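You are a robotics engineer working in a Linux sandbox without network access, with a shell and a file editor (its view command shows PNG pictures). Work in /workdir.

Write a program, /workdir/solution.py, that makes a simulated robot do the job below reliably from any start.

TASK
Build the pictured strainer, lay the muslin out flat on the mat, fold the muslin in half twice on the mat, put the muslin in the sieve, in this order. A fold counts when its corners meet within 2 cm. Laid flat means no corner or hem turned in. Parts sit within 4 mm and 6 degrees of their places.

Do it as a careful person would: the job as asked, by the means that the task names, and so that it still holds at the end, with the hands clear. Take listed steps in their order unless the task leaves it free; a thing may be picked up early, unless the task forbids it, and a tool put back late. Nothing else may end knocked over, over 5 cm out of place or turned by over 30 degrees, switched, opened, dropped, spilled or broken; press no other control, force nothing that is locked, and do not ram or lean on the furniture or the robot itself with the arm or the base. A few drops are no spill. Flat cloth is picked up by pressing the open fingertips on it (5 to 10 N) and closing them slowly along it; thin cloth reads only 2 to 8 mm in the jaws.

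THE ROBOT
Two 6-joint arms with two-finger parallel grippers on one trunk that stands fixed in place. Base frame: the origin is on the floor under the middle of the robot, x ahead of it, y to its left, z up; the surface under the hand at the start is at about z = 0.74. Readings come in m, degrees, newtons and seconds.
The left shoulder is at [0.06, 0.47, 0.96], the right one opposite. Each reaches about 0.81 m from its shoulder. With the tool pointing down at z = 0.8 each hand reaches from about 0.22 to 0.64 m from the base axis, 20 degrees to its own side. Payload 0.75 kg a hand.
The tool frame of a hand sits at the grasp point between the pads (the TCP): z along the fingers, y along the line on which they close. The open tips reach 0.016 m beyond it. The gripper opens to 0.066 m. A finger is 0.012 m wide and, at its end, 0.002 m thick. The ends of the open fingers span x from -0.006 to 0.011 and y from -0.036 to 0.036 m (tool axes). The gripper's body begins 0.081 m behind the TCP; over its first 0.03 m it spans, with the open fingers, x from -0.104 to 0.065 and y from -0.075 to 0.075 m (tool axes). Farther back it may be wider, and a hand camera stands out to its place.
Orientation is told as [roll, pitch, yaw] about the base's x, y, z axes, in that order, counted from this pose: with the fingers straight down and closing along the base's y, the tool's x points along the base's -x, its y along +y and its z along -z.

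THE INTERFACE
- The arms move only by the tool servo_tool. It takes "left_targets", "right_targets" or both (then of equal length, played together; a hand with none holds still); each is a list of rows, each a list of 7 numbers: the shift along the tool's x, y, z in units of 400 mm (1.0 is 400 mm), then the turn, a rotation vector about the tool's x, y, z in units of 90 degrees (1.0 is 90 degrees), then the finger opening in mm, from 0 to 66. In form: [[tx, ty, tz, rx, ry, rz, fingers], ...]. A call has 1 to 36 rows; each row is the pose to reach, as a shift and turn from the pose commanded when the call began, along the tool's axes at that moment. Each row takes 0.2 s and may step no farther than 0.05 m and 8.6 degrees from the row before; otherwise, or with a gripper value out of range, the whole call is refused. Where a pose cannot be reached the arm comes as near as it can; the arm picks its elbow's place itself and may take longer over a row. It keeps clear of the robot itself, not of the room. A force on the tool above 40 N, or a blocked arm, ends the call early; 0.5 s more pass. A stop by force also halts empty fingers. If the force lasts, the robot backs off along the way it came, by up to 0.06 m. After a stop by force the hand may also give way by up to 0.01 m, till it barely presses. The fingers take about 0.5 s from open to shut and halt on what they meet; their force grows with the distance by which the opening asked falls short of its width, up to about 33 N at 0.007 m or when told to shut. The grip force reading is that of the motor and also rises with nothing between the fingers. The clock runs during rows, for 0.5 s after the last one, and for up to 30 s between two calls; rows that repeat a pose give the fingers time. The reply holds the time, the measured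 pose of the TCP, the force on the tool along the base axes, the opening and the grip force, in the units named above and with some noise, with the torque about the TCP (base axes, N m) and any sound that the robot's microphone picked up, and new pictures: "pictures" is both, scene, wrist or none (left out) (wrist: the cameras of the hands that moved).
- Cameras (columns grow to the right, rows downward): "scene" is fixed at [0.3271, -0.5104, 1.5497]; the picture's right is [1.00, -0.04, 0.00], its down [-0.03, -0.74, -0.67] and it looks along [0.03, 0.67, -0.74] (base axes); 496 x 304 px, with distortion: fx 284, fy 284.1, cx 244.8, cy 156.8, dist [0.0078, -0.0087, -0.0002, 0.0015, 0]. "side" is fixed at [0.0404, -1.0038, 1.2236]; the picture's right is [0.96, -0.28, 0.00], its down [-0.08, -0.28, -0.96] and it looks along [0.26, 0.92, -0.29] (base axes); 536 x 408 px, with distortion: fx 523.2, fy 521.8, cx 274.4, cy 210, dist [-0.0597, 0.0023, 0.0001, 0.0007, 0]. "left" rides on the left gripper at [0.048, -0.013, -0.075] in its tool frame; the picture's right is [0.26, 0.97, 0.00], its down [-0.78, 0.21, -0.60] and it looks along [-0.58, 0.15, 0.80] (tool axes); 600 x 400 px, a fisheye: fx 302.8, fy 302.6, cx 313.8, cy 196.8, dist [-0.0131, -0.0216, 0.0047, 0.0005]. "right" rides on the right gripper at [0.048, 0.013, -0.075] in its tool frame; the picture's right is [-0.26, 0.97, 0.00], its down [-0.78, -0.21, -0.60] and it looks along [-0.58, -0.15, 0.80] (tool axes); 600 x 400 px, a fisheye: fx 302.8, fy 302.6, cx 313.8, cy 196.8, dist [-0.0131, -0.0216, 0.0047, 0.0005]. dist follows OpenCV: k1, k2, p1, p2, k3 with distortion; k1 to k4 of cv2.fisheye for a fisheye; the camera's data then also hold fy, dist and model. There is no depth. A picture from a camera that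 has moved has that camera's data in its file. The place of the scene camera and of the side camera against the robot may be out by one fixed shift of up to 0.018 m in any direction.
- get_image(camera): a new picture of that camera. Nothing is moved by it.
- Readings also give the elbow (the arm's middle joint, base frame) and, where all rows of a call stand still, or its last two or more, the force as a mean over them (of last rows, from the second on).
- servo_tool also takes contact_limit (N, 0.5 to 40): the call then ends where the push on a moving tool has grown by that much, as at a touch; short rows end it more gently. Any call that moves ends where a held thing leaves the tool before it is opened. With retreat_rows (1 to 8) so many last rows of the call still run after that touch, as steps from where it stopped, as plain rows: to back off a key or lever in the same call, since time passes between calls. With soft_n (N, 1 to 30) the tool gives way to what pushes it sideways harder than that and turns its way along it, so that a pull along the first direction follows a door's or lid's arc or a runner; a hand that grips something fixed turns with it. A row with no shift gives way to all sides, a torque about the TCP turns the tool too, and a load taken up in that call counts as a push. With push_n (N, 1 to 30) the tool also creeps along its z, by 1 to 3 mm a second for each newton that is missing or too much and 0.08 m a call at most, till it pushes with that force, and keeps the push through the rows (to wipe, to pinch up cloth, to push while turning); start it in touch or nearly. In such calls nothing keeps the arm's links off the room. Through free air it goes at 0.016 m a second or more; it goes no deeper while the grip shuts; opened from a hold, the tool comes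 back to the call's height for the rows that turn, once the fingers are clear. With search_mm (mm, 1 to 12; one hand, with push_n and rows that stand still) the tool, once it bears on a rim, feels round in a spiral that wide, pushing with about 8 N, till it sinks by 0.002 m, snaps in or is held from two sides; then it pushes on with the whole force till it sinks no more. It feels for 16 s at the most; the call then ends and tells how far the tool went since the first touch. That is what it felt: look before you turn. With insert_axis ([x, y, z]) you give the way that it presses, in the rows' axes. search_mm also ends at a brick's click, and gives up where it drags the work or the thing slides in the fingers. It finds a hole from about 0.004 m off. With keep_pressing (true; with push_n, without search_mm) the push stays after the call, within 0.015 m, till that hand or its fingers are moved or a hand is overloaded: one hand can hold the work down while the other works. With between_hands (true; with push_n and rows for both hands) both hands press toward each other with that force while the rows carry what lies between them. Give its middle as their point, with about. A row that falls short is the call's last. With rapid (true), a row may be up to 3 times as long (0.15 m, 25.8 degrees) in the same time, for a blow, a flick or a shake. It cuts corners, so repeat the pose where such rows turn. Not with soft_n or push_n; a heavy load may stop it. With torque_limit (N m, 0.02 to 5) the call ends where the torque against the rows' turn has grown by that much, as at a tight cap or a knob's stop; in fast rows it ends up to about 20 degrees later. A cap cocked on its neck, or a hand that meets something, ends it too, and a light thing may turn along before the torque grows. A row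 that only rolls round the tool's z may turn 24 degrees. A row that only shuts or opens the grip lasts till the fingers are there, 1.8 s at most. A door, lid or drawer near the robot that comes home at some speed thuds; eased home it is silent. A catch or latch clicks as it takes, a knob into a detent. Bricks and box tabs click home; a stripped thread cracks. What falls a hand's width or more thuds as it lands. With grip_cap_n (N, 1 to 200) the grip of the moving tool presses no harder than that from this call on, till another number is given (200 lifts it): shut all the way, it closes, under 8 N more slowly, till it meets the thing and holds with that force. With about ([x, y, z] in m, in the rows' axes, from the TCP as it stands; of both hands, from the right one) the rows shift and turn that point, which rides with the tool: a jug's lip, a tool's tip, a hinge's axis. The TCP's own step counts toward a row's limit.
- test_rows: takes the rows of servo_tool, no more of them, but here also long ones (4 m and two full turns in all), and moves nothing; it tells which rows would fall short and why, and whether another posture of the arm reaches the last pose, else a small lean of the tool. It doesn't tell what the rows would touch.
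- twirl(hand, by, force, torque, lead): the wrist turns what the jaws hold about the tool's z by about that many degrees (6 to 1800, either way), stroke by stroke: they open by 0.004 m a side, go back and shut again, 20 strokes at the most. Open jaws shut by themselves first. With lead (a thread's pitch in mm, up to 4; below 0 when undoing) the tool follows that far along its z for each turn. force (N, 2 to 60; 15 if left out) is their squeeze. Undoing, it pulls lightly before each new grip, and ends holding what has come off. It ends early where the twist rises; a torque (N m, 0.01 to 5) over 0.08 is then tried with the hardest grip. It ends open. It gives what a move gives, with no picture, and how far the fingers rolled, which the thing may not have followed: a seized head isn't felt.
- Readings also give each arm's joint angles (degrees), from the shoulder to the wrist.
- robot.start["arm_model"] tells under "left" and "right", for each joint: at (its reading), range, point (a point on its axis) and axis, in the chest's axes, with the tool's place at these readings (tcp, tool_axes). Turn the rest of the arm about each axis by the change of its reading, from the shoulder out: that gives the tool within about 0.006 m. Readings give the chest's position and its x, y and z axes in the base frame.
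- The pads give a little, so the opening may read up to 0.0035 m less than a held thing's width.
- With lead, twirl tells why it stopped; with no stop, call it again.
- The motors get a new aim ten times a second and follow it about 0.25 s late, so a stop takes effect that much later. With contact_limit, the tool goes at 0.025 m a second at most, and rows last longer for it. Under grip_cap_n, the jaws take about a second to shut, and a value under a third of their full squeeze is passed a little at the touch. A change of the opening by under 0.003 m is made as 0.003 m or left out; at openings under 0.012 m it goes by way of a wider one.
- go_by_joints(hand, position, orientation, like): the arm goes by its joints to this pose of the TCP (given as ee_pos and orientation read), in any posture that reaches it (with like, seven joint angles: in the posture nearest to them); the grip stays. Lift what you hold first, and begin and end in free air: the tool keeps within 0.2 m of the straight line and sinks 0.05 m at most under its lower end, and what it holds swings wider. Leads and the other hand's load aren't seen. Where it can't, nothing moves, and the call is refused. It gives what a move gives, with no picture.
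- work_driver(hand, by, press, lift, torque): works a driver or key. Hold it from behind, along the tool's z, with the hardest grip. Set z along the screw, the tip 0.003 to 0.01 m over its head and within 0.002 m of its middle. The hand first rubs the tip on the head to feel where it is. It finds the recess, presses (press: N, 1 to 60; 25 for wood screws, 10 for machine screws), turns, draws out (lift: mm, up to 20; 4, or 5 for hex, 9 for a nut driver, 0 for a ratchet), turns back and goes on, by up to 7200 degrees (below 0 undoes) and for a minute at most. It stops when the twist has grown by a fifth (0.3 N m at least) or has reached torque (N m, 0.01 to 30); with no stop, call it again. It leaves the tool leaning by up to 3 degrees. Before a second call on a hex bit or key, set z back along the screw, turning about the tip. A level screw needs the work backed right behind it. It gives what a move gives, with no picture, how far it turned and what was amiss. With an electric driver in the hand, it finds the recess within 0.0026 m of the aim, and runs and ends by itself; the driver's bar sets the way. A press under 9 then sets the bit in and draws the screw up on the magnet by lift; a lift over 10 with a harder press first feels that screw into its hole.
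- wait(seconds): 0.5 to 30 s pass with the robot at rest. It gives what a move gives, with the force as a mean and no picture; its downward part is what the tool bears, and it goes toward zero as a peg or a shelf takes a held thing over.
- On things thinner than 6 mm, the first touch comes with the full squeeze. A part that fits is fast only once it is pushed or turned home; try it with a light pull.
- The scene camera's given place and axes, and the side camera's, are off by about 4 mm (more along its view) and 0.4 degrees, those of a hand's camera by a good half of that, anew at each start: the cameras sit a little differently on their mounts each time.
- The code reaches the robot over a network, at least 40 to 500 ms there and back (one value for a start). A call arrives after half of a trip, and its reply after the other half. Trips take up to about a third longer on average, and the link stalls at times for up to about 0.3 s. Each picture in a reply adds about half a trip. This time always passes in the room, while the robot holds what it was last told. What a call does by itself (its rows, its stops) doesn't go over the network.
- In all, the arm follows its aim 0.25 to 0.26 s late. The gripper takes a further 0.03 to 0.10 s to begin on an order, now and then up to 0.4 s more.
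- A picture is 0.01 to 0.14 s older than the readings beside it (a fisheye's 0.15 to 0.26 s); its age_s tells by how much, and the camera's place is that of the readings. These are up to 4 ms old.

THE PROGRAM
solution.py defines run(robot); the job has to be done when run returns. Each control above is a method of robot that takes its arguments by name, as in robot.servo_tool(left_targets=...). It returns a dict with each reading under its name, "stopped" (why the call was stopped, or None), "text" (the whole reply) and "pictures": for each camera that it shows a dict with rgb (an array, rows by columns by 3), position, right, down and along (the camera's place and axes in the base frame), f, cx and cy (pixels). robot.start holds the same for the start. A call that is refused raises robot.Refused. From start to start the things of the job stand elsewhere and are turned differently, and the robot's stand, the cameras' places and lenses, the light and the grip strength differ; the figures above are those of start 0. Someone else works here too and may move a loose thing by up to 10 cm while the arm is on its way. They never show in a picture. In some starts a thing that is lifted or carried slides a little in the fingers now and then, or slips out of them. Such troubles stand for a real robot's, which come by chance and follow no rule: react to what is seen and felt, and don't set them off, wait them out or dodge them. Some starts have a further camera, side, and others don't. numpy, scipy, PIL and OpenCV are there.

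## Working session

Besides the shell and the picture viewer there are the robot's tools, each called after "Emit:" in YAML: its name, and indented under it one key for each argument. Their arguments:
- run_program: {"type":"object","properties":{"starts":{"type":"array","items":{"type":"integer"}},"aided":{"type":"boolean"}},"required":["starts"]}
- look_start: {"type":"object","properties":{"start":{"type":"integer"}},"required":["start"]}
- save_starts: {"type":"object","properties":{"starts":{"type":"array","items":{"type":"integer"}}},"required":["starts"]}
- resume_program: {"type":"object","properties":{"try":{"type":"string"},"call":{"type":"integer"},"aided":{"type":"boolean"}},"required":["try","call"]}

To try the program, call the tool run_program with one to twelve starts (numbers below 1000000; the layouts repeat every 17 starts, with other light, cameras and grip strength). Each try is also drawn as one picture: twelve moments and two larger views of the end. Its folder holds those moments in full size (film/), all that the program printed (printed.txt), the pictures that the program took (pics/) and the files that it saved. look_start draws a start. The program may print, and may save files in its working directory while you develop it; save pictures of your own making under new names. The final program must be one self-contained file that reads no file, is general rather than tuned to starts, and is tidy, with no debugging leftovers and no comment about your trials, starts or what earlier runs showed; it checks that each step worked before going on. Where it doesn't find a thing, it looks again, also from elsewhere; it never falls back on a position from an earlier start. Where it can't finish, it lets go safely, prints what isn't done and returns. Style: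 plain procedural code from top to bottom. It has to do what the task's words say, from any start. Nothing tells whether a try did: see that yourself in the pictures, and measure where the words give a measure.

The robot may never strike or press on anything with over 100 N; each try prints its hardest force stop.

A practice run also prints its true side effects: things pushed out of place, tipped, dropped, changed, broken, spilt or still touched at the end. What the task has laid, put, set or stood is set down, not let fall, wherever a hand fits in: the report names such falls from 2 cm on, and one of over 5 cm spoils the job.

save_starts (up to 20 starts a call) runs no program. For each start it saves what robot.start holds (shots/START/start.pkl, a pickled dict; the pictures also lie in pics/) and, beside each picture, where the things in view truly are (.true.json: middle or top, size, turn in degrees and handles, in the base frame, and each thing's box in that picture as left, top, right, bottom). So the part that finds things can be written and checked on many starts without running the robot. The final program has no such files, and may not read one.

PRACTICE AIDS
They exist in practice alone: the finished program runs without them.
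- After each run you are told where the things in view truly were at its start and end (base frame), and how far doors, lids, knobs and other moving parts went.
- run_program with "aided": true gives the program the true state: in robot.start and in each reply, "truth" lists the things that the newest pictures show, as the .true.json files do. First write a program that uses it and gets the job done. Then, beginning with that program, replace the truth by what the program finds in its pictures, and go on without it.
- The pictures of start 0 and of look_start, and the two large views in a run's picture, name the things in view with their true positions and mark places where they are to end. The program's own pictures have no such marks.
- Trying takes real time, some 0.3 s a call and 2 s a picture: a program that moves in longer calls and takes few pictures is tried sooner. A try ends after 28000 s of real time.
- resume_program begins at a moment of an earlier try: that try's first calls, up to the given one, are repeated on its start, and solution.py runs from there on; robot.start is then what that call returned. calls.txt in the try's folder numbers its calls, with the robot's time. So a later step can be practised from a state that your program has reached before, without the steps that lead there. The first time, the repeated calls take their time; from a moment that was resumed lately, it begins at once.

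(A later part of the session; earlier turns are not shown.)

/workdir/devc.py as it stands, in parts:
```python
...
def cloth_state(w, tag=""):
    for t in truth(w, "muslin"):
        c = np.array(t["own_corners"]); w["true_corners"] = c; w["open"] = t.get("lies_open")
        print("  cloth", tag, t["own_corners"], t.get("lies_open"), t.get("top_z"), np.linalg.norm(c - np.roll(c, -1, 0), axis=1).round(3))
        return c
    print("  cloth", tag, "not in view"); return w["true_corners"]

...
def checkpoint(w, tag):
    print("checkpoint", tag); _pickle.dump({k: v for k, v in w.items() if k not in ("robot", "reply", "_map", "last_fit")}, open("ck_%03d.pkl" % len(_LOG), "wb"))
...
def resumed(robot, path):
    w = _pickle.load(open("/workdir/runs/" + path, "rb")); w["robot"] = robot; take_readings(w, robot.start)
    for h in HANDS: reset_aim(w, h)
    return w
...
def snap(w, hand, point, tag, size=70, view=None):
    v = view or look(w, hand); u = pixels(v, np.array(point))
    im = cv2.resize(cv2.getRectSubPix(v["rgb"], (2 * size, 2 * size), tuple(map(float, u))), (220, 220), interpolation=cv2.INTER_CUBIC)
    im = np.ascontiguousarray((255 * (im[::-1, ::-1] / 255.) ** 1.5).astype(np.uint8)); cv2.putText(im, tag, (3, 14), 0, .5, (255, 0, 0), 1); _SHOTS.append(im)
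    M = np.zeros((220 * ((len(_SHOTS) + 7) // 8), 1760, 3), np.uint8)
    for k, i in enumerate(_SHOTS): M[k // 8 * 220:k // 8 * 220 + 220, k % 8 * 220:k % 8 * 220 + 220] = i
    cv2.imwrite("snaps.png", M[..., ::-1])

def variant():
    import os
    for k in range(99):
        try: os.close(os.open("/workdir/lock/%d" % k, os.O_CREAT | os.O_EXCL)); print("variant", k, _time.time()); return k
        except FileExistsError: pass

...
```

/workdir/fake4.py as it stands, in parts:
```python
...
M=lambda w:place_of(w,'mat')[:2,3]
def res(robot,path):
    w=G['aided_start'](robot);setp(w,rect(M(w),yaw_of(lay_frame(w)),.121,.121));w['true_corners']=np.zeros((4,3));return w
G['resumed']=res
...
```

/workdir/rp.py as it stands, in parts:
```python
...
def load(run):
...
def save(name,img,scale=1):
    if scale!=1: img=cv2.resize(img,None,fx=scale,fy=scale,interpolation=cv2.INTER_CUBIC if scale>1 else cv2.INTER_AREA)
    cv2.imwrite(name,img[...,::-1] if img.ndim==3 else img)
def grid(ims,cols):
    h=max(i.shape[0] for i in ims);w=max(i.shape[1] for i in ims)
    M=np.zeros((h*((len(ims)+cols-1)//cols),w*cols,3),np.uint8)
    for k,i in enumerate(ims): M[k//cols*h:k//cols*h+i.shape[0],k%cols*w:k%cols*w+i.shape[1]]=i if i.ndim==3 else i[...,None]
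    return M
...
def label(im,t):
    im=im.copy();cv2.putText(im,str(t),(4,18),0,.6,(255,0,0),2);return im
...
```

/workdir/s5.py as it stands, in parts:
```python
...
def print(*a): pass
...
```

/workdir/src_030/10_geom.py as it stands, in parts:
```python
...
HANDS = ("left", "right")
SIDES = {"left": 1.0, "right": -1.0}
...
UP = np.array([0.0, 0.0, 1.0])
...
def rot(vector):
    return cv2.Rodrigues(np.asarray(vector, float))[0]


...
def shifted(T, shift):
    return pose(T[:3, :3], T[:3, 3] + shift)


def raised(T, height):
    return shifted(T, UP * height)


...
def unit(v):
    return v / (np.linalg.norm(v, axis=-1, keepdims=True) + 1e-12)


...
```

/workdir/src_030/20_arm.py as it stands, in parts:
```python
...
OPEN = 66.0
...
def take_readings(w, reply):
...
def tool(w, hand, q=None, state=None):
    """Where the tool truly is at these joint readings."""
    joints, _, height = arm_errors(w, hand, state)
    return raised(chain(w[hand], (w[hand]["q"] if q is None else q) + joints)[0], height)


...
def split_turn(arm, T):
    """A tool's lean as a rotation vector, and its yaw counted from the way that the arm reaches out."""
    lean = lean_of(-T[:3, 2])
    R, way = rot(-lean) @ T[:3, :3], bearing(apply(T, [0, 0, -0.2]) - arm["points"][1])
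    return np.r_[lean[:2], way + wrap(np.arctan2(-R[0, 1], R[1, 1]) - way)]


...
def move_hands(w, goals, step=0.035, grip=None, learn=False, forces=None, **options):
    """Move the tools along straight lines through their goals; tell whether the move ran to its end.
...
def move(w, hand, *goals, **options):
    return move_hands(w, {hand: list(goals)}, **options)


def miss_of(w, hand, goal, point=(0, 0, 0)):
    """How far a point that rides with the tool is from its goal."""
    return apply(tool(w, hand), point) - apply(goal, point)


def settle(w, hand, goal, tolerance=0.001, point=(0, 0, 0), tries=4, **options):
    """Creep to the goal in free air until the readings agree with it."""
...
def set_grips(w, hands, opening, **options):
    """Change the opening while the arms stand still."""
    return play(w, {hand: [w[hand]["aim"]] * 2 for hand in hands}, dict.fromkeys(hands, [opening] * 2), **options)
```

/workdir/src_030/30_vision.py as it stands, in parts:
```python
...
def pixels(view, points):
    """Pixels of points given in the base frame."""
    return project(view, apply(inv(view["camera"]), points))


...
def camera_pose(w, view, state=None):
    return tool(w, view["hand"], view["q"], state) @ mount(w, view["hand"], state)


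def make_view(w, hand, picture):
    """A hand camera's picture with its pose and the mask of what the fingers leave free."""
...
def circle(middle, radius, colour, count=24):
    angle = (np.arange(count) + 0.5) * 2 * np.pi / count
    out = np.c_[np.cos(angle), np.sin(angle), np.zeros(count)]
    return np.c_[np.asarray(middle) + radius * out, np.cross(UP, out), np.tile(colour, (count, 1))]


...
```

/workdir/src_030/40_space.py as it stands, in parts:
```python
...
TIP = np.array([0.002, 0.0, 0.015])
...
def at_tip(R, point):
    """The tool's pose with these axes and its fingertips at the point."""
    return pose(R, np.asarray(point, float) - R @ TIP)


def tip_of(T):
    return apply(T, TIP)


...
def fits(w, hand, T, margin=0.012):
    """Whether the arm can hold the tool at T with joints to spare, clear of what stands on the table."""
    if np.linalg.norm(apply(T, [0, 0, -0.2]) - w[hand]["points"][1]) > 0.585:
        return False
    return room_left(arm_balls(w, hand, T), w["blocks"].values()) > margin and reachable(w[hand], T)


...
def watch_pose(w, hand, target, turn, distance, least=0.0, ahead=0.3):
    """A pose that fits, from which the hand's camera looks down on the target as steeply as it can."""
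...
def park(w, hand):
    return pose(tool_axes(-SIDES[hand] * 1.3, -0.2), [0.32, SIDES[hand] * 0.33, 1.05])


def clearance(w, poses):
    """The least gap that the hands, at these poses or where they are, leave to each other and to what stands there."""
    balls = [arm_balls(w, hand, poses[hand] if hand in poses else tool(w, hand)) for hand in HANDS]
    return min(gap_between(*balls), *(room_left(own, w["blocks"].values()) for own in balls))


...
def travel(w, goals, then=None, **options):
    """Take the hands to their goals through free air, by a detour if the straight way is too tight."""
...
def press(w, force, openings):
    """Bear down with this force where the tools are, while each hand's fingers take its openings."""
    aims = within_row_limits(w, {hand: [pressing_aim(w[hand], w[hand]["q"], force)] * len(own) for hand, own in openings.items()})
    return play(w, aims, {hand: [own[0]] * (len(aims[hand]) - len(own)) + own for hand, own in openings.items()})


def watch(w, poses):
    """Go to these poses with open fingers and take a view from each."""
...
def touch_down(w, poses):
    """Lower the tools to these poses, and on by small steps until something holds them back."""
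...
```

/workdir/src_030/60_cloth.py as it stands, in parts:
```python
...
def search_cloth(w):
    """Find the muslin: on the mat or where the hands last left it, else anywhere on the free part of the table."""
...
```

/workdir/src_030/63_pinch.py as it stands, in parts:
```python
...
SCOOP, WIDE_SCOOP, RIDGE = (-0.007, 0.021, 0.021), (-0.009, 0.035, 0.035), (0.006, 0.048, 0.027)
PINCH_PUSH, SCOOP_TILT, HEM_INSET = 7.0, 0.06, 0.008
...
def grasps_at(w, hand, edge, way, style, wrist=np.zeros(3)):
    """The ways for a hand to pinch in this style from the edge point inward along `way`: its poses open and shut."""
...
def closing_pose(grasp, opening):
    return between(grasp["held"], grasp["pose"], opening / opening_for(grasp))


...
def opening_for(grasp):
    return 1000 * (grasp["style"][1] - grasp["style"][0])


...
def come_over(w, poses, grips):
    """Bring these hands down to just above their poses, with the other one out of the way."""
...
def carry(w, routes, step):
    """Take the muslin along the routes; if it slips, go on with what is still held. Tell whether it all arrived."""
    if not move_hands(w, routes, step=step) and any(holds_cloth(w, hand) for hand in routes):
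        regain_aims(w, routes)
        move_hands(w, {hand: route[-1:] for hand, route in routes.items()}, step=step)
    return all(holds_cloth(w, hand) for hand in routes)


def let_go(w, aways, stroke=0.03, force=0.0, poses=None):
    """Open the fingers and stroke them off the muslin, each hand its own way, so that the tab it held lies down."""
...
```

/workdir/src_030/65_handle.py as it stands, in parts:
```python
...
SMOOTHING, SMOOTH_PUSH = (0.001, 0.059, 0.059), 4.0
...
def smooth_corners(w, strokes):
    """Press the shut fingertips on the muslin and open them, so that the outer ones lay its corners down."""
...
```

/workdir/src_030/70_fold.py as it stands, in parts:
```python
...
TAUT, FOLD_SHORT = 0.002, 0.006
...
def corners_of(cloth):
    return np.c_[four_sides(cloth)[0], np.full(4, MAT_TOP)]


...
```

```bash
cd /workdir && cat rp.py; ls runs/032_start5/pics; cat > c9.py <<'EOF'
import sys
from rp import *
ims=[]
for k in (17,19,22,23,24,25,26,28):
    d=f'runs/029_start{k}';s,L=load(d)
    idx=[i for i,l in enumerate(L) if l[0]=='get_image' and any(h in l[2].get('pictures',{}) for h in HANDS)]
    if not idx: continue
    i=idx[-1];h=[h for h in HANDS if h in L[i][2]['pictures']][0]
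    ims.append(label(cv2.resize(L[i][2]['pictures'][h]['rgb'],(450,300)),f'{k} {i}'))
save('v/m.png',grid(ims,4))
EOF
python3 c9.py
```

```text
"""load the library and logged runs offline"""
import glob, pickle, os, sys
exec(''.join(open(f).read() for f in sorted(glob.glob('/workdir/src/[1-8]*.py'))))
np.set_printoptions(precision=4,suppress=True,linewidth=190)
def load(run):
    if not os.path.isdir(run): run=glob.glob(f'/workdir/runs/{run}*')[0]
    s,L=pickle.load(open(run+'/log.pkl','rb'))
    files={c:sorted(glob.glob(f'{run}/pics/*_{c}.png')) for c in('left','right','scene','side')}
    need={c:sum(c in r.get('pictures',{}) for r in [s]+[l[2] for l in L]) for c in files}
    files={c:f[len(f)-need[c]:] for c,f in files.items()}
    for r in [s]+[l[2] for l in L]:
        for c,p in r.get('pictures',{}).items():
            p['file']=files[c].pop(0);p['rgb']=cv2.imread(p['file'])[...,::-1].copy()
    return s,L
class Replay:
    class Refused(Exception): pass
    class End(BaseException): pass
    def __init__(s,run,upto=None): s.start,s.L=load(run);s.k=0;s.upto=upto or len(s.L)
    def __getattr__(s,name):
        def call(**k):
            if s.k>=s.upto: raise s.End('end')
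            n,kk,r=s.L[s.k]
            if n!=name: raise s.End(f'diverged at {s.k}: {name} vs {n}')
            s.k+=1
            if 'refused' in r: raise s.Refused(r['refused'])
            return r
        return call
def mmdeg(v): return np.r_[v[:3]*1e3,np.degrees(v[3:])].round(2)
def save(name,img,scale=1):
    if scale!=1: img=cv2.resize(img,None,fx=scale,fy=scale,interpolation=cv2.INTER_CUBIC if scale>1 else cv2.INTER_AREA)
    cv2.imwrite(name,img[...,::-1] if img.ndim==3 else img)
def grid(ims,cols):
    h=max(i.shape[0] for i in ims);w=max(i.shape[1] for i in ims)
    M=np.zeros((h*((len(ims)+cols-1)//cols),w*cols,3),np.uint8)
    for k,i in enumerate(ims): M[k//cols*h:k//cols*h+i.shape[0],k%cols*w:k%cols*w+i.shape[1]]=i if i.ndim==3 else i[...,None]
    return M
def draw(view,T,E,im=None,col=(255,0,0),sc=1):
    im=cv2.resize(view['rgb'],None,fx=sc,fy=sc,interpolation=cv2.INTER_CUBIC) if im is None else im
    for u in project(view,apply(T,E[:,:3])): cv2.circle(im,tuple(int(round((v+.5)*sc-.5)) for v in u),1 if sc>1.5 else 0,col,-1)
    return im
def label(im,t):
    im=im.copy();cv2.putText(im,str(t),(4,18),0,.6,(255,0,0),2);return im
def world_at(run,call,ck=None):
    """w with the filter of the last checkpoint at or before the call (or the given one), and the views taken up to it"""
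    s,L=load(run); cks=sorted(glob.glob(run+'/ck_*.pkl')); f=[c for c in cks if int(c[-7:-4])<=(call if ck is None else ck)][-1]
    w=pickle.load(open(f,'rb')); w['quiet']=True; views={}
    for k,(n,a,r) in enumerate(L[:call+1]):
        if 'refused' in r: continue
        if 'left_ee_pos' in r: take_readings(w,r)
        for h in HANDS:
            if h in r.get('pictures',{}): views[k,h]=make_view(w,h,r['pictures'][h]); views[k,h]['truth']=r.get('truth')
    return w,views,L
071_left.json
071_left.png
071_right.json
071_right.png
074_left.json
074_left.png
074_right.json
074_right.png
092_left.json
092_left.png
092_right.json
092_right.png
103_right.json
103_right.png
105_right.json
105_right.png
108_right.json
108_right.png
110_right.json
110_right.png
112_right.json
112_right.png
114_right.json
114_right.png
116_right.json
116_right.png
121_left.json
121_left.png
121_right.json
121_right.png
```

View /workdir/v/m.png

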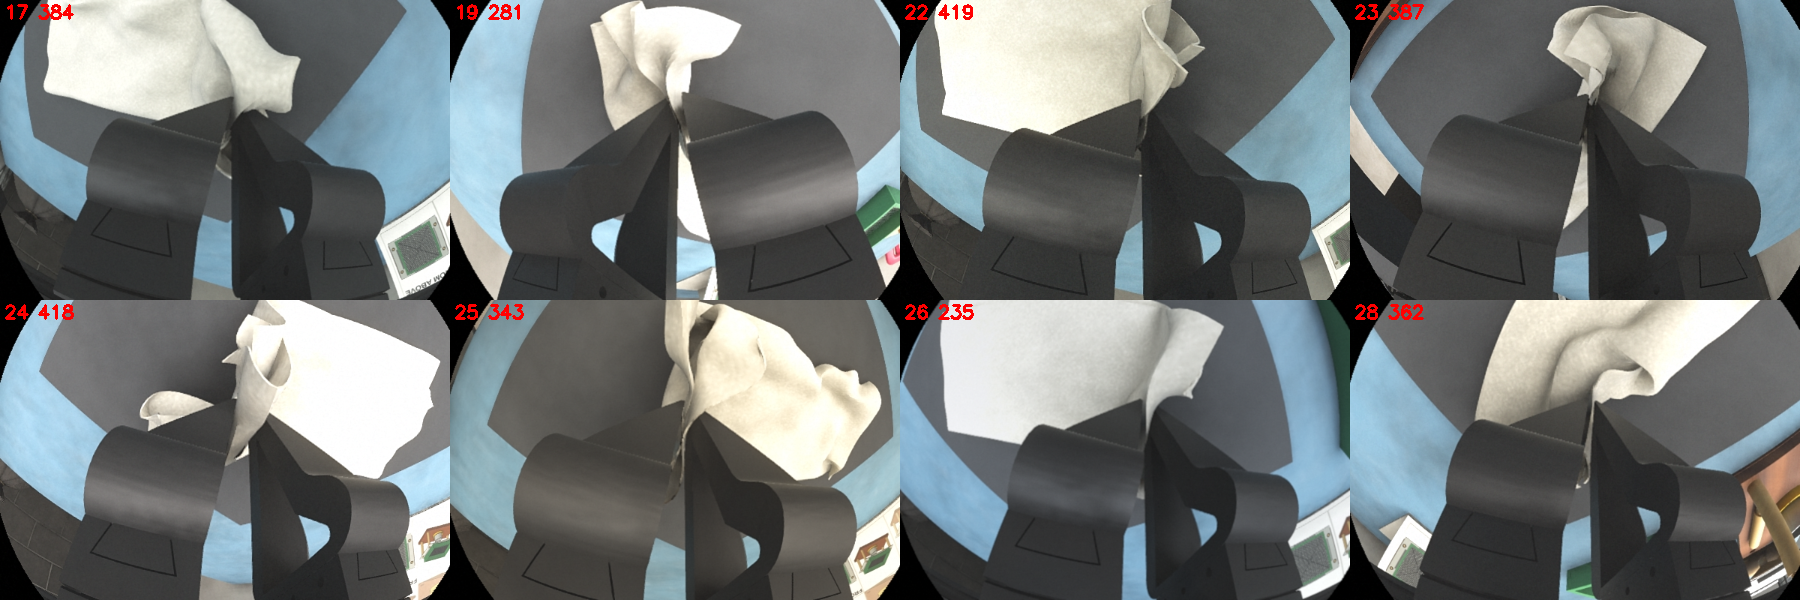

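```bash
cd /workdir && for d in runs/02[2-8]_start*; do python3 - "$d" <<'EOF'
import sys,re,ast,numpy as np
d=sys.argv[1]; L=open(d+'/log.txt').read().split('\n'); last=None; out=[]
for i,l in enumerate(L):
    m=re.search(r'cloth (\w+).*?(\[\[.*\]\])',l)
    if m:
        c=np.array(ast.literal_eval(m[2])); D=np.linalg.norm(c[:,None]-c[None],axis=2); s=np.sort(D,1)[:,1]
        if m[1]=='seen':
            if out and last is not None: out.append('seen max %.0f %s'%(D.max()*1e3,(s*1e3).round())); print(d[5:],' | '.join(out))
            out=[]; last=c if s.max()<.035 and D.max()>.21 and np.sort(D,1)[:,2].min()>.2 else None
            if last is not None: out0='strip %s'%(s*1e3).round()
        elif out: out.append('%s z%s'%(m[1][:4],(c[:,2]*1e3-744).round().astype(int)))
    m=re.search(r'pressed (\w+) (\(.*?\))',l)
    if m and last is not None: out=out or [out0]; out.append(m[1][0]+m[2].replace(' ',''))
    m=re.search(r'lifted (\[.*\])',l)
    if m and out and '[[' not in l: out.append(m[1])
EOF
done 2>&1 | cut -c1-260 | head -40
```

```text
023_start0 strip [7. 7. 6. 6.] | r(-0.007,0.021,0.021) | [0.0013] | pinc z[ 2  1  7 40] | down z[ 3  1  1 12] | seen max 195 [  9.   9. 180.  12.]
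023_start1 strip [ 4. 23. 23.  4.] | l(-0.007,0.021,0.021) | [0.0017] | pinc z[ 1  3 25  3] | down z[ 1 16 13  2] | seen max 155 [ 15. 132.  15.  18.]
023_start10 strip [ 6. 16. 16.  6.] | l(-0.007,0.021,0.021) | [0.0016] | pinc z[ 1  7 34  7] | down z[ 1 10 26  8] | seen max 172 [  9. 166.  13.   9.]
023_start11 strip [25. 13. 13. 25.] | l(-0.007,0.021,0.021) | [0.0018] | pinc z[33 19 10 14] | down z[23 21  9  2] | seen max 170 [  9.  13.   9. 153.]
023_start3 strip [ 5. 24. 24.  5.] | l(-0.007,0.021,0.021) | [0.0018] | pinc z[10 19 45  8] | down z[ 9 16 36  6] | seen max 38 [11. 22. 27. 11.]
023_start4 strip [17. 21. 21. 17.] | l(-0.007,0.021,0.021) | [0.0019] | pinc z[ 8  7 46  3] | down z[ 9 18 27  2] | seen max 29 [ 9. 20.  9. 19.]
023_start5 strip [14. 14. 14. 14.] | r(-0.007,0.021,0.021) | [0.0019] | pinc z[36  3  1 21] | down z[30  5  1 10] | seen max 26 [13.  5. 10.  5.]
023_start6 strip [10.  7.  7. 10.] | l(-0.007,0.021,0.021) | [0.0018] | pinc z[ 3 47  1  1] | down z[ 3 30  7  1] | seen max 163 [  8.   8. 153.  10.]
023_start7 strip [25. 25. 30. 30.] | l(-0.007,0.021,0.021) | [0.0027] | pinc z[ 4  4 22 27] | down z[ 2  1 12 15] | seen max 40 [10. 26. 32. 10.]
023_start8 strip [ 4. 21. 21.  4.] | l(-0.007,0.021,0.021) | [0.0018] | pinc z[42 22  9  1] | down z[12 17 11 12] | seen max 178 [ 17.  14.  14. 162.]
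023_start9 strip [ 9.  9. 14. 14.] | l(-0.007,0.021,0.021) | [0.0023] | pinc z[ 2  7 31 15] | down z[ 2  8 16 14] | seen max 34 [ 7.  6.  6. 22.]
026_start0 strip [15.  6.  6. 15.] | l(-0.007,0.021,0.021) | [0.0017] | pinc z[12 28  4  1] | down z[12  8  1  0] | seen max 146 [ 17.  62. 126.  17.]
026_start5 strip [18. 18.  2.  2.] | r(-0.007,0.021,0.021) | [0.0016] | pinc z[ 1 17 16 15] | down z[ 1 19 26  3] | seen max 169 [ 18.   5.   5. 166.]
026_start7 strip [23. 23. 21. 21.] | l(-0.007,0.021,0.021) | [0.0015] | pinc z[ 5  4  8 36] | down z[ 7  2  1 25] | seen max 157 [ 17.  22. 143.  17.]
026_start8 strip [23. 23. 10. 10.] | l(-0.007,0.021,0.021) | [0.0018] | pinc z[ 1 17 40 22] | down z[ 1 16 30 25] | seen max 17 [ 7.  7.  8. 11.]
026_start9 strip [26. 23. 23. 26.] | l(-0.007,0.021,0.021) | [0.0016] | pinc z[ 2 23 21 10] | down z[ 3  5 28  9] | seen max 27 [19.  8. 13.  8.]
```

```bash
cd /workdir && cat > s10.py <<'EOF'
"""second folds: offsets (outward along, outward across, z) of L2, L3, L4 from L1 at each stage"""
import sys,re,ast,glob,numpy as np
for d in [d for a in sys.argv[1:] for d in sorted(glob.glob('runs/'+a))]:
    L=open(d+'/log.txt').read().split('\n'); seq=[]
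    for l in L:
        m=re.search(r'cloth (\w+).*?(\[\[.*\]\])',l)
        if m: seq.append((m[1],np.array(ast.literal_eval(m[2]))))
    seen=[i for i,s in enumerate(seq) if s[0]=='seen']
    for i,j in zip(seen,seen[1:]):
        c,e=seq[i][1],seq[j][1]; D=np.linalg.norm(c[:,None]-c[None],axis=2); E=np.linalg.norm(e[:,None]-e[None],axis=2)
        if not(np.sort(D,1)[:,1].max()<.04 and np.sort(D,1)[:,2].min()>.18 and E.max()<.07): continue
        mv=np.linalg.norm(e-c,axis=1); st=np.argsort(mv)[:2]; L1,L2=sorted(st,key=lambda n:c[n,2]); nb=lambda n:[k for k in((n+1)%4,(n-1)%4) if k not in st][0]; L3,L4=nb(L2),nb(L1)
        u=c[L1]-c[L4];u[2]=0;u/=np.linalg.norm(u);v=np.cross([0,0,1],u);R=np.array([u,v,[0,0,1]]);f=lambda x:(R@x*1e3).round().astype(int).tolist()
        print(d[5:],'strip: L2-L1',f(c[L2]-c[L1]),'L3-L4',f(c[L3]-c[L4]),' '.join('| %s %s %s %s'%(t[:4],f(x[L2]-x[L1]),f(x[L3]-x[L1]),f(x[L4]-x[L1])) for t,x in seq[i+1:j+1] if t in('down','seen')),'max %.0f'%(E.max()*1e3),'L1 moved',f(e[L1]-c[L1]))
EOF
python3 s10.py '02[3-6]_*' | cut -c1-250; sed -n 60,70p runs/032_start5/calls.txt; head -3 runs/032_start5/calls.txt
```

```text
023_start3 strip: L2-L1 [1, -4, 2] L3-L4 [-16, -15, 9] | down [-7, -8, -3] [3, 5, 27] [-14, 14, 7] | seen [-8, -8, 0] [21, 7, 15] [-15, 13, 9] max 38 L1 moved [0, 0, -1]
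023_start4 strip: L2-L1 [16, 1, 5] L3-L4 [16, 11, -10] | down [17, 3, 7] [-16, 8, 16] [3, 4, 25] | seen [18, 2, 6] [-8, 6, 17] [17, 2, 15] max 29 L1 moved [-1, 0, -2]
023_start5 strip: L2-L1 [-13, -1, 4] L3-L4 [-10, 9, 4] | down [-10, 2, 4] [-2, 0, 29] [-13, -4, 9] | seen [-10, 2, 1] [12, 2, 2] [-13, -1, 3] max 26 L1 moved [0, 0, 0]
023_start7 strip: L2-L1 [24, 6, 0] L3-L4 [14, 27, 0] | down [25, 8, 1] [22, 5, 14] [-5, -22, 11] | seen [25, 7, 0] [23, 8, 10] [10, -25, 17] max 40 L1 moved [0, 0, -1]
023_start9 strip: L2-L1 [-7, -2, 5] L3-L4 [4, 13, 4] | down [-6, -2, 6] [-18, -2, 14] [-42, -18, 12] | seen [-6, -3, 4] [-9, -2, 9] [-25, -15, 18] max 34 L1 moved [1, 1, -1]
026_start8 strip: L2-L1 [-16, -3, 16] L3-L4 [1, 0, 10] | down [-10, -4, 15] [-7, -4, 29] [-14, -7, 24] | seen [-2, -5, 4] [4, -8, 2] [-4, -6, 15] max 17 L1 moved [1, 0, 0]
026_start9 strip: L2-L1 [-16, -19, 8] L3-L4 [-21, 3, -10] | down [-18, -18, 6] [-20, -10, 25] [-12, -11, 2] | seen [-18, -18, 6] [-13, -15, 18] [-13, -13, 1] max 27 L1 moved [1, -1, 1]
60 190.6 s servo_tool
61 196.6 s servo_tool
62 199.0 s servo_tool
63 201.2 s servo_tool
64 209.2 s servo_tool
65 210.2 s servo_tool
66 215.2 s servo_tool
67 222.0 s servo_tool
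68 224.3 s servo_tool
69 225.2 s servo_tool
70 233.4 s servo_tool
1 0.9 s go_by_joints
2 1.8 s go_by_joints
3 7.0 s servo_tool
```

```bash
cd /workdir && cat > t15.py <<'EOF'

def rel(w, tag, origin=None):
    c = cloth_state(w, tag); d = np.linalg.norm(c[:, None] - c[None], axis=2)
    print("   SPREAD", tag, "max %.0f" % (d.max() * 1e3), "pairs", (np.sort(d, 1)[:, 1] * 1e3).round(), "z", (c[:, 2] * 1e3 - 744).round())
def tipped(w, hand, R, point, way, angle):
    for own in np.arange(angle, -0.9, -0.05):
        T = at_tip(rot(np.cross(UP, way) * own) @ R, point)
        if fits(w, hand, T, 0.004): return T
def arc_route(w, hand, held, way, start, goal):
    first = tip_of(held); span = goal - start - (2 * (first - start) @ way + FOLD_SHORT) * way
    route = [tipped(w, hand, held[:3, :3], first + span * (1 - np.cos(np.pi * s)) / 2 + UP * (.009 * s + .38 * (span @ way) * np.sin(np.pi * s)), way, 0.) for s in np.linspace(.1, 1, 10)]
    return route if all(T is not None for T in route) else None
def shot(w, other, p, tag):
    rel(w, tag); snap(w, other, p, tag, 55)
def scoop_shut(w, grasps):
    touch_down(w, {hand: grasp["pose"] for hand, grasp in grasps.items()})
    press(w, PINCH_PUSH, {hand: [opening_for(grasp)] for hand, grasp in grasps.items()})
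    goals, grips = {}, {}
    for hand, grasp in grasps.items():
        grips[hand] = [*np.linspace(opening_for(grasp), 13.0, 6), 0.0, 0.0, 0.0]
        sunk = miss_of(w, hand, grasp["pose"], TIP)[2]
        goals[hand] = [raised(closing_pose(grasp, grip), sunk) for grip in grips[hand][1:7]]
    move_hands(w, goals, step=0.012, grip=grips, forces=dict.fromkeys(grasps, -PINCH_PUSH * UP))
    for h, g in grasps.items(): print('shut', h, w[h]['opening'], miss_of(w, h, g["held"], TIP) * 1e3, w[h]['force'])
def fold_slide(w, cloth, hand, first=.014, last=.072):
    other = [h for h in HANDS if h != hand][0]; c = corners_of(cloth); cs = w["closed_side"]
    (o1, o2), (k1, k2) = [sorted(p, key=lambda p: -SIDES[hand] * p[1]) for p in np.reshape(sorted(c, key=lambda p: p @ cs), (2, 2, 3))]
    v = unit(o1 - k1); way = unit(k2 + o2 - k1 - o1); s = last / np.linalg.norm(o1 - k1)
    start, goal = k1 + s * (o1 - k1), k2 + s * (o2 - k2)
    g = min(grasps_at(w, hand, k1 + first * v, way, SCOOP), key=lambda g: g["cost"])
    held = shifted(g["held"], (last - first) * v); route = arc_route(w, hand, held, way, start, goal)
    print("slide", hand, k1, start, goal, np.degrees(split_turn(w[hand], g["pose"])).round(), np.degrees(split_turn(w[hand], route[-1])).round())
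    eye = watch_pose(w, other, start, 0., .36, .6)
    travel(w, {hand: raised(g["pose"], .08), other: eye}, {hand: [raised(g["pose"], .014)], other: [eye]}, grip={hand: [28.], other: [OPEN]}, learn=True)
    scoop_shut(w, {hand: g}); move(w, hand, raised(g["held"], .005), step=.005, grip=0.); print("lifted", w[hand]["opening"], miss_of(w, hand, g["held"], TIP) * 1e3); shot(w, other, start, "scooped")
    set_grips(w, [hand], 13.); move(w, hand, raised(held, .004), step=.008); print("slid", miss_of(w, hand, held, TIP) * 1e3); shot(w, other, start, "slid")
    set_grips(w, [hand], 0.); carry(w, {hand: route[:3]}, .014); print("lifted", w[hand]["opening"]); shot(w, other, start, "lifted")
    eye = watch_pose(w, other, goal, 0., .3, .8)
    travel(w, {other: eye if eye is not None and clearance(w, {other: eye, hand: route[-1]}) > .01 else park(w, other)})
    carry(w, {hand: route[3:]}, .014); settle(w, hand, route[-1], 0.002, TIP, 1); print("turned", miss_of(w, hand, route[-1], TIP) * 1e3); shot(w, other, goal, "down")
    let_go(w, {hand: way}, .03, poses={hand: route[-1]}); shot(w, other, goal, "released")
    return other, o2, k2, way, v
def close_ups(w, hand, corner, inward):
    for turn, dist, least in ((0., .13, 0.), (1.2, .13, .4)):
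        T = watch_pose(w, hand, corner + .015 * inward + UP * .02, turn, dist, least, ahead=.35)
        if T is not None: watch(w, {hand: T})
def run(robot):
    w = resumed(robot, "032_start5/ck_016.pkl"); var = variant()
    cloth = search_cloth(w)
    other, o2, k2, way, v = fold_slide(w, cloth, "right")
    inward = unit(-way - .5 * v)
    opts = grasps_at(w, other, o2 - .012 * v, -way, SMOOTHING)
    smooth_corners(w, {other: min(opts, key=lambda g: g["cost"])}); rel(w, "smoothed")
    close_ups(w, other, o2, inward); checkpoint(w, "quarter")
EOF
rm -f lock/*; ./mk t15.py && sed -i "s#^def res(robot,path):#def res(robot,path,strip=os.environ.get('STRIP')):#; s#;w\['true_corners'\]=np.zeros((4,3));return w#;w['true_corners']=np.zeros((4,3));w['on_mat']=True\n    if strip: setp(w,rect(M(w),yaw_of(lay_frame(w)),.06,.121));w['closed_side']=-lay_frame(w)[:3,0]\n    return w#" fake4.py && STRIP=1 python3 fake4.py 5 && grep -E "slide|TIGHT|Error" /tmp/fk/log.txt | cut -c1-250; rm -f lock/*
```

```text
start 5
wall 2 cpu 2 [ 38  92.7] checkpoint quarter
[ 12  37.6] slide right [ 0.3651 -0.1191  0.744 ] [ 0.4353 -0.103   0.744 ] [0.3813 0.1309 0.744 ] [ 3.  1. 13.] [37.  9. 13.]
```

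Emit:
resume_program:
  try: "032_start5"
  call: 65
  aided: true

```text
start 5: the program ran to its end; ended at 275 s after 29 calls; force stops 0; side effects: none; picture: runs/033_start5/film.png
truly, at the start (base frame, m): strainer base middle [0.332, 0.385, 0.748], turned -89.0 degrees; drip dish middle [0.584, 0.542, 0.76], turned -94.0 degrees; catch can middle [0.504, 0.583, 0.774], turned -94.0 degrees; strainer post middle [0.528, 0.697, 0.81], turned -94.0 degrees; strainer post middle [0.525, 0.652, 0.81], turned -94.0 degrees; strainer post middle [0.588, 0.692, 0.81], turned -94.0 degrees; strainer post middle [0.585, 0.647, 0.81], turned -94.0 degrees; tin hopper middle [0.314, 0.655, 0.784], turned -90.0 degrees; sieve middle [0.532, 0.363, 0.757], turned -87.0 degrees; muslin middle [0.555, -0.253, 0.754], its own corners [[0.544, -0.183, 0.741], [0.49, -0.228, 0.741], [0.584, -0.291, 0.767], [0.629, -0.221, 0.741]], 22% lying open; mat top [0.396, 0.011, 0.744], turned -77.0 degrees; sieve top [0.532, 0.363, 0.744], turned -87.0 degrees; mat middle [0.396, 0.011, 0.742], turned -77.0 degrees; hopper board middle [0.314, 0.655, 0.772], turned -90.0 degrees; yellow t-shirt middle [0.542, 0.881, 0.773], its own corners (two of the hem, then the upper outer ends) [[0.557, 0.925, 0.741], [0.562, 0.87, 0.741], [0.561, 0.782, 0.741], [0.491, 0.926, 0.741]], the middle of its top edge [0.54, 0.851, 0.797], 19% lying open
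truly, at the end (base frame, m): strainer base middle [0.332, 0.385, 0.748], turned -89.0 degrees; drip dish middle [0.584, 0.542, 0.76], turned -94.0 degrees; catch can middle [0.504, 0.583, 0.774], turned -94.0 degrees; strainer post middle [0.528, 0.697, 0.81], turned -94.0 degrees; strainer post middle [0.525, 0.652, 0.81], turned -94.0 degrees; strainer post middle [0.588, 0.692, 0.81], turned -94.0 degrees; strainer post middle [0.585, 0.647, 0.81], turned -94.0 degrees; tin hopper middle [0.314, 0.655, 0.784], turned -90.0 degrees; sieve middle [0.532, 0.363, 0.757], turned -87.0 degrees; muslin middle [0.382, 0.078, 0.751], its own corners [[0.463, 0.098, 0.747], [0.406, 0.138, 0.745], [0.406, 0.147, 0.746], [0.411, 0.16, 0.751]], 29% lying open; mat top [0.396, 0.011, 0.744], turned -77.0 degrees; sieve top [0.532, 0.363, 0.744], turned -87.0 degrees; mat middle [0.396, 0.011, 0.742], turned -77.0 degrees
wall 257 cpu 1 [ 29 274.8] checkpoint quarter
```

```bash
cd /workdir && grep -vE "down \(|observe" runs/033_start5/log.txt | cut -c1-200
```

```text
[  2 212.3] variant 0 1798326262.0202
[  3 214.1] seen 0.495 0.0039 [0.2453 0.1218 0.2463 0.1097] gaps [63. 61. 60. 67.] 0
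[  3 214.1]   cloth seen [[0.479, -0.09, 0.745], [0.408, 0.137, 0.745], [0.408, 0.145, 0.749], [0.471, -0.084, 0.746]] 0.48 0.763 [0.238 0.009 0.238 0.01 ]
[  3 214.1] slide right [ 0.3651 -0.1241  0.744 ] [ 0.4344 -0.1044  0.744 ] [0.3675 0.1321 0.744 ] [ 3.  1. 16.] [34.  9. 16.]
[  7 227.6] shut right 0.0016 [ 5.0298 -4.8712  0.8142] [ 3.3 -2.2  6.1]
[  8 229.5] lifted 0.0016 [-0.7691  1.1193  4.3719]
[  8 229.5]   cloth scooped [[0.471, -0.095, 0.745], [0.407, 0.137, 0.748], [0.408, 0.14, 0.752], [0.453, -0.092, 0.746]] 0.45 0.761 [0.241 0.005 0.236 0.018]
[  8 229.5]    SPREAD scooped max 243 pairs [18.  5.  5. 18.] z [1. 4. 8. 2.]
[ 11 234.4] slid [-1.0562 -0.2375  4.8254]
[ 11 234.4]   cloth slid [[0.48, -0.088, 0.748], [0.407, 0.138, 0.745], [0.407, 0.143, 0.749], [0.472, -0.08, 0.752]] 0.43 0.774 [0.238 0.006 0.232 0.012]
[ 11 234.4]    SPREAD slid max 242 pairs [12.  6.  6. 12.] z [4. 1. 5. 8.]
[ 14 239.3] lifted 0.0019
[ 14 239.3]   cloth lifted [[0.482, -0.088, 0.75], [0.407, 0.138, 0.745], [0.407, 0.144, 0.748], [0.457, -0.054, 0.802]] 0.4 0.827 [0.238 0.007 0.211 0.067]
[ 14 239.3]    SPREAD lifted max 244 pairs [67.  7.  7. 67.] z [ 6.  1.  4. 58.]
[ 18 249.5] turned [0.7102 0.7573 1.9172]
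[ 18 249.5]   cloth down [[0.463, 0.084, 0.747], [0.406, 0.138, 0.745], [0.406, 0.146, 0.748], [0.423, 0.129, 0.763]] 0.25 0.782 [0.079 0.009 0.028 0.062]
[ 18 249.5]    SPREAD down max 84 pairs [62.  9.  9. 26.] z [ 3.  1.  4. 19.]
[ 21 253.0] stroked ('right', array([-0.1768, -0.2698, -0.9492]), array([3.6, 5.4, 2.3]))
[ 22 255.3]   cloth released [[0.465, 0.087, 0.746], [0.406, 0.138, 0.745], [0.406, 0.146, 0.746], [0.412, 0.154, 0.757]] 0.28 0.781 [0.078 0.008 0.015 0.086]
[ 22 255.3]    SPREAD released max 86 pairs [78.  8.  8. 15.] z [ 2.  1.  2. 13.]
[ 27 269.3] smoothed ('left', array([-0.8304, -1.6833, -0.2613]), array([ 2.1, -2.8,  2.7]))
[ 28 271.3]   cloth smoothed [[0.463, 0.098, 0.747], [0.406, 0.138, 0.745], [0.406, 0.147, 0.746], [0.411, 0.16, 0.751]] 0.29 0.782 [0.07  0.009 0.015 0.081]
[ 28 271.3]    SPREAD smoothed max 81 pairs [70.  9.  9. 15.] z [3. 1. 2. 7.]
[ 29 274.8] checkpoint quarter
```

View /workdir/runs/033_start5/snaps.png

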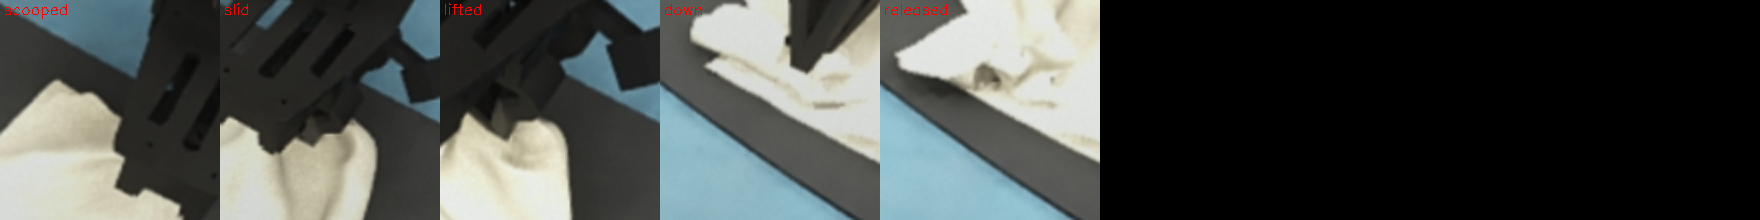

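```bash
cd /workdir && ls runs/033_start5/pics | grep png | tr '\n' ' '; cat > c10.py <<'EOF'
"""pictures of a run with the true corners marked: c10.py RUNDIR hand:index..."""
import sys
from rp import *
d=sys.argv[1];s,L=load(d);w=pickle.load(open(sorted(glob.glob(d+'/ck_*.pkl'))[-1],'rb'));V=[]
for i,(n,a,r) in enumerate(L):
    if 'left_ee_pos' in r: take_readings(w,r)
    for h in HANDS:
        if h in r.get('pictures',{}):
            v=make_view(w,h,r['pictures'][h]);v['camera']=camera_pose(w,v);im=v['rgb'].copy()
            for t in r.get('truth',[]):
                if t['name']=='muslin':
                    for k,u in enumerate(pixels(v,np.array(t['own_corners']))): cv2.circle(im,tuple(map(int,u)),3,(255,0,255),1)
            V.append(label(im,f'{i} {h}'))
save('v/m.png',grid([V[int(k)] for k in sys.argv[2:]],3))
EOF
python3 c10.py runs/033_start5 -5 -4 -3 -2 -1
```

```text
093_left.png 093_right.png 097_left.png 097_right.png 104_left.png 107_left.png 111_left.png 115_left.png 120_left.png 127_left.png 
```

View /workdir/v/m.png

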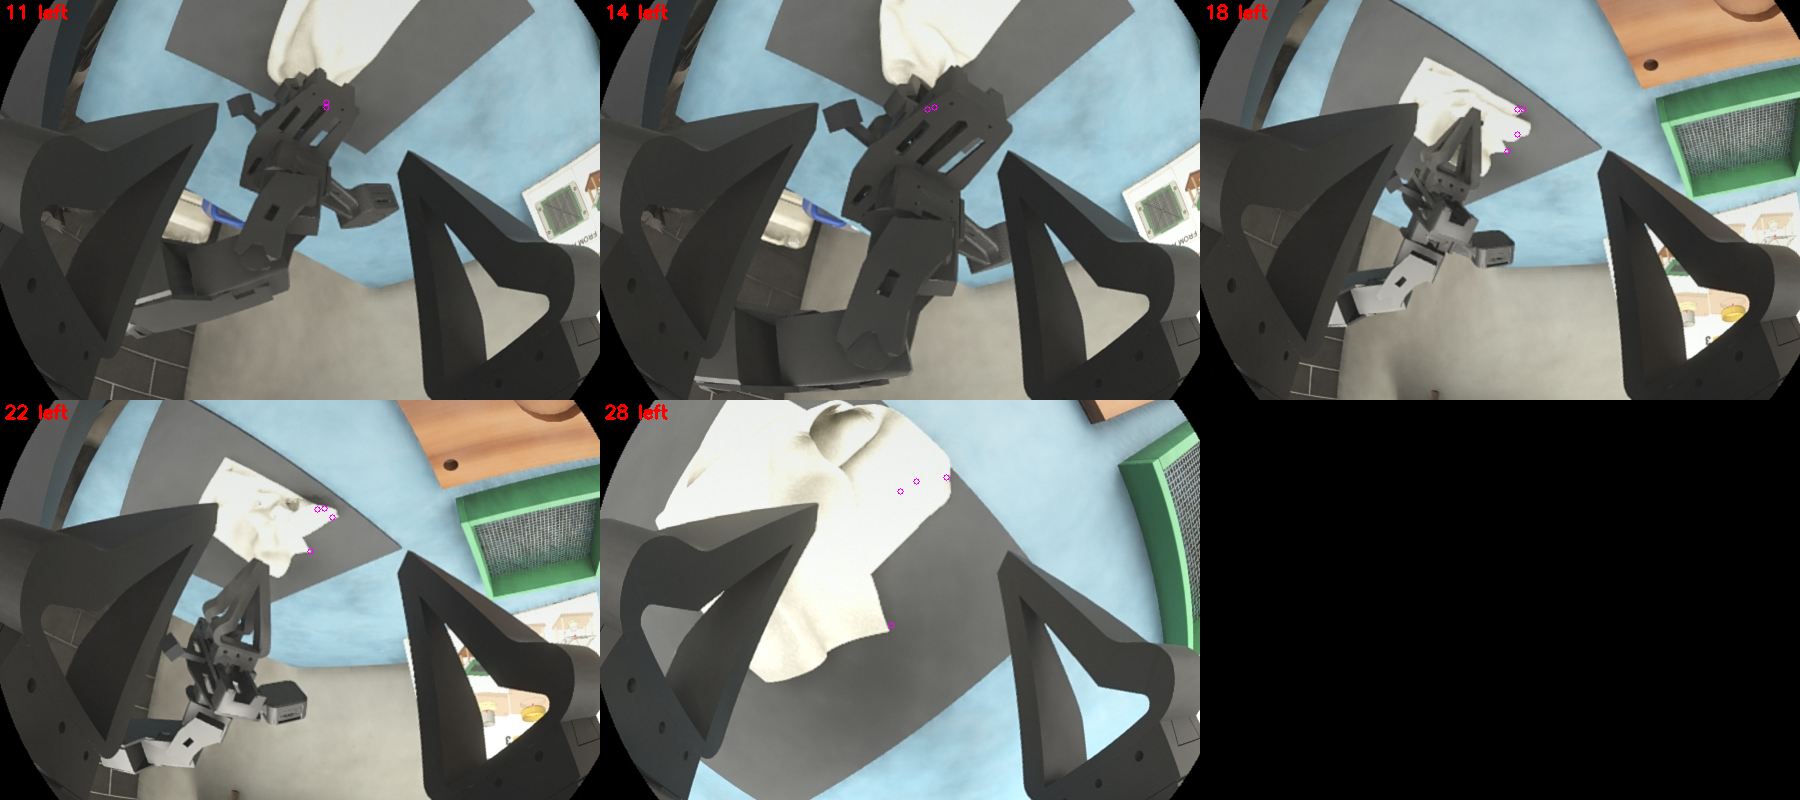

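```bash
cd /workdir && cat > t16.py <<'EOF'

def own_shot(w, hand, tag):
    rel(w, tag); snap(w, hand, tip_of(tool(w, hand)) + UP * .004, tag, 75)
def sweep(w, hand, g, push, steps, tag):
    sunk = miss_of(w, hand, g["pose"], TIP)[2]
    for grip in steps:
        T = raised(closing_pose(g, grip), sunk)
        move_hands(w, {hand: [T]}, step=.004, grip=grip, forces={hand: -push * UP}); print("at", grip, w[hand]["opening"], miss_of(w, hand, T, TIP) * 1e3, w[hand]["force"]); own_shot(w, hand, "%s %d" % (tag, grip))
def end_points(w, cloth, hand, last):
    c = corners_of(cloth); cs = w["closed_side"]
    (o1, o2), (k1, k2) = [sorted(p, key=lambda p: -SIDES[hand] * p[1]) for p in np.reshape(sorted(c, key=lambda p: p @ cs), (2, 2, 3))]
    s = last / np.linalg.norm(o1 - k1)
    return k1 + s * (o1 - k1), k2 + s * (o2 - k2), unit(k2 + o2 - k1 - o1), unit(o1 - k1), o2
def run(robot):
    global SCOOP_TILT
    w = resumed(robot, "032_start5/ck_016.pkl"); var = variant(); hand = "right"
    cloth = search_cloth(w); start, goal, way, v, o2 = end_points(w, cloth, hand, .07)
    style, SCOOP_TILT, push = [((-.008, .027, .027), .02, 11.)][var]
    g = min(grasps_at(w, hand, start, way, style), key=lambda g: g["cost"])
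    print("start", start, way); come_over(w, {hand: g["pose"]}, {hand: [opening_for(g)]})
    touch_down(w, {hand: g["pose"]}); press(w, push, {hand: [opening_for(g)]}); own_shot(w, hand, "pressed")
    sweep(w, hand, g, push, (29., 25., 21., 17., 13., 0.), "a")
    route = arc_route(w, hand, g["held"], way, start, goal)
    carry(w, {hand: route[:1]}, .014); own_shot(w, hand, "up1"); carry(w, {hand: route[1:3]}, .014); own_shot(w, hand, "up3")
EOF
rm -f lock/*; ./mk t15.py t16.py && STRIP=1 python3 fake4.py 5; rm -f lock/*
```

```text
start 5
wall 3 cpu 3 [ 33  69.7]    SPREAD up3 max 139 pairs [70. 70. 87. 87.] z [-3. -3. 23. -3.]
```

Emit:
resume_program:
  try: "032_start5"
  call: 65
  aided: true

```text
start 5: the program ran to its end; ended at 248 s after 24 calls; force stops 0; side effects: muslin is still touched; picture: runs/034_start5/film.png
truly, at the start (base frame, m): strainer base middle [0.332, 0.385, 0.748], turned -89.0 degrees; drip dish middle [0.584, 0.542, 0.76], turned -94.0 degrees; catch can middle [0.504, 0.583, 0.774], turned -94.0 degrees; strainer post middle [0.528, 0.697, 0.81], turned -94.0 degrees; strainer post middle [0.525, 0.652, 0.81], turned -94.0 degrees; strainer post middle [0.588, 0.692, 0.81], turned -94.0 degrees; strainer post middle [0.585, 0.647, 0.81], turned -94.0 degrees; tin hopper middle [0.314, 0.655, 0.784], turned -90.0 degrees; sieve middle [0.532, 0.363, 0.757], turned -87.0 degrees; muslin middle [0.555, -0.253, 0.754], its own corners [[0.544, -0.183, 0.741], [0.49, -0.228, 0.741], [0.584, -0.291, 0.767], [0.629, -0.221, 0.741]], 22% lying open; mat top [0.396, 0.011, 0.744], turned -77.0 degrees; sieve top [0.532, 0.363, 0.744], turned -87.0 degrees; mat middle [0.396, 0.011, 0.742], turned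 -77.0 degrees; hopper board middle [0.314, 0.655, 0.772], turned -90.0 degrees; yellow t-shirt middle [0.542, 0.881, 0.773], its own corners (two of the hem, then the upper outer ends) [[0.557, 0.925, 0.741], [0.562, 0.87, 0.741], [0.561, 0.782, 0.741], [0.491, 0.926, 0.741]], the middle of its top edge [0.54, 0.851, 0.797], 19% lying open
truly, at the end (base frame, m): strainer base middle [0.332, 0.385, 0.748], turned -89.0 degrees; drip dish middle [0.584, 0.542, 0.76], turned -94.0 degrees; catch can middle [0.504, 0.583, 0.774], turned -94.0 degrees; strainer post middle [0.528, 0.697, 0.81], turned -94.0 degrees; strainer post middle [0.525, 0.652, 0.81], turned -94.0 degrees; strainer post middle [0.588, 0.692, 0.81], turned -94.0 degrees; strainer post middle [0.585, 0.647, 0.81], turned -94.0 degrees; tin hopper middle [0.314, 0.655, 0.784], turned -90.0 degrees; sieve middle [0.532, 0.363, 0.757], turned -87.0 degrees; muslin middle [0.39, 0.014, 0.754], its own corners [[0.479, -0.091, 0.746], [0.408, 0.137, 0.745], [0.417, 0.138, 0.748], [0.447, -0.048, 0.805]], 46% lying open; mat top [0.396, 0.011, 0.744], turned -77.0 degrees; sieve top [0.532, 0.363, 0.744], turned -87.0 degrees; mat middle [0.396, 0.011, 0.742], turned -77.0 degrees; hopper board middle [0.314, 0.655, 0.772], turned -90.0 degrees
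wall 151 cpu 1 [ 23 247.7]    SPREAD up3 max 239 pairs [80. 10. 10. 80.] z [ 2.  1.  4. 61.]
```

```bash
cd /workdir && grep -vE "observe|SPREAD" runs/034_start5/log.txt | cut -c1-150
```

```text
[  2 212.3] variant 0 1798326661.4548
[  3 214.1] seen 0.494 0.0039 [0.245  0.1217 0.2465 0.1096] gaps [63. 60. 60. 67.] 0
[  3 214.1]   cloth seen [[0.479, -0.09, 0.745], [0.408, 0.137, 0.745], [0.408, 0.145, 0.749], [0.471, -0.084, 0.746]] 0.48 0.763 [0.238 0.009 0.238 0
[  3 214.1] start [ 0.4324 -0.1049  0.744 ] [-0.2675  0.9636  0.    ]
[  6 226.9] down ('right', np.float64(4.7), np.float64(0.3))
[  7 227.8]   cloth pressed [[0.479, -0.09, 0.745], [0.408, 0.137, 0.745], [0.408, 0.145, 0.749], [0.471, -0.084, 0.746]] 0.48 0.763 [0.238 0.009 0.23
[  9 230.4] at 29.0 0.0272 [ 0.4251 -0.7248  0.1281] [3.  4.  8.5]
[  9 230.4]   cloth a 29 [[0.479, -0.09, 0.745], [0.408, 0.137, 0.745], [0.41, 0.144, 0.749], [0.471, -0.086, 0.746]] 0.48 0.763 [0.238 0.008 0.238 0.
[ 11 232.7] at 25.0 0.0237 [ 0.6493 -1.5445  0.2568] [ 3.1  2.  12.4]
[ 11 232.7]   cloth a 25 [[0.479, -0.091, 0.746], [0.408, 0.137, 0.745], [0.411, 0.143, 0.749], [0.469, -0.087, 0.746]] 0.48 0.763 [0.239 0.008 0.237 
[ 13 235.3] at 21.0 0.0214 [ 0.9009 -2.8112  0.2767] [ 3.9  2.  11.9]
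[ 13 235.3]   cloth a 21 [[0.479, -0.091, 0.746], [0.408, 0.137, 0.745], [0.412, 0.142, 0.748], [0.467, -0.087, 0.746]] 0.48 0.763 [0.239 0.007 0.236 
[ 15 237.7] at 17.0 0.0166 [ 1.5156 -2.9187  0.2028] [ 0.3  0.1 15.3]
[ 15 237.7]   cloth a 17 [[0.479, -0.091, 0.746], [0.408, 0.137, 0.745], [0.414, 0.14, 0.748], [0.466, -0.087, 0.746]] 0.48 0.763 [0.239 0.007 0.233 0
[ 17 240.1] at 13.0 0.0134 [ 1.3104 -2.6676  0.2548] [ 1.3  0.5 12.2]
[ 17 240.1]   cloth a 13 [[0.479, -0.091, 0.746], [0.408, 0.137, 0.745], [0.414, 0.14, 0.748], [0.464, -0.086, 0.746]] 0.48 0.763 [0.239 0.007 0.231 0
[ 19 242.6] at 0.0 0.0048 [ 2.6854 -7.1714  0.4126] [-1.4 -6.3 12.2]
[ 19 242.6]   cloth a 0 [[0.479, -0.091, 0.746], [0.408, 0.137, 0.745], [0.417, 0.138, 0.748], [0.462, -0.086, 0.746]] 0.48 0.762 [0.239 0.01  0.228 0
[ 21 245.0]   cloth up1 [[0.479, -0.091, 0.746], [0.408, 0.137, 0.745], [0.417, 0.138, 0.748], [0.458, -0.077, 0.766]] 0.48 0.779 [0.239 0.01  0.22  0
[ 23 247.7]   cloth up3 [[0.479, -0.091, 0.746], [0.408, 0.137, 0.745], [0.417, 0.138, 0.748], [0.447, -0.048, 0.805]] 0.46 0.817 [0.239 0.01  0.197 0
```

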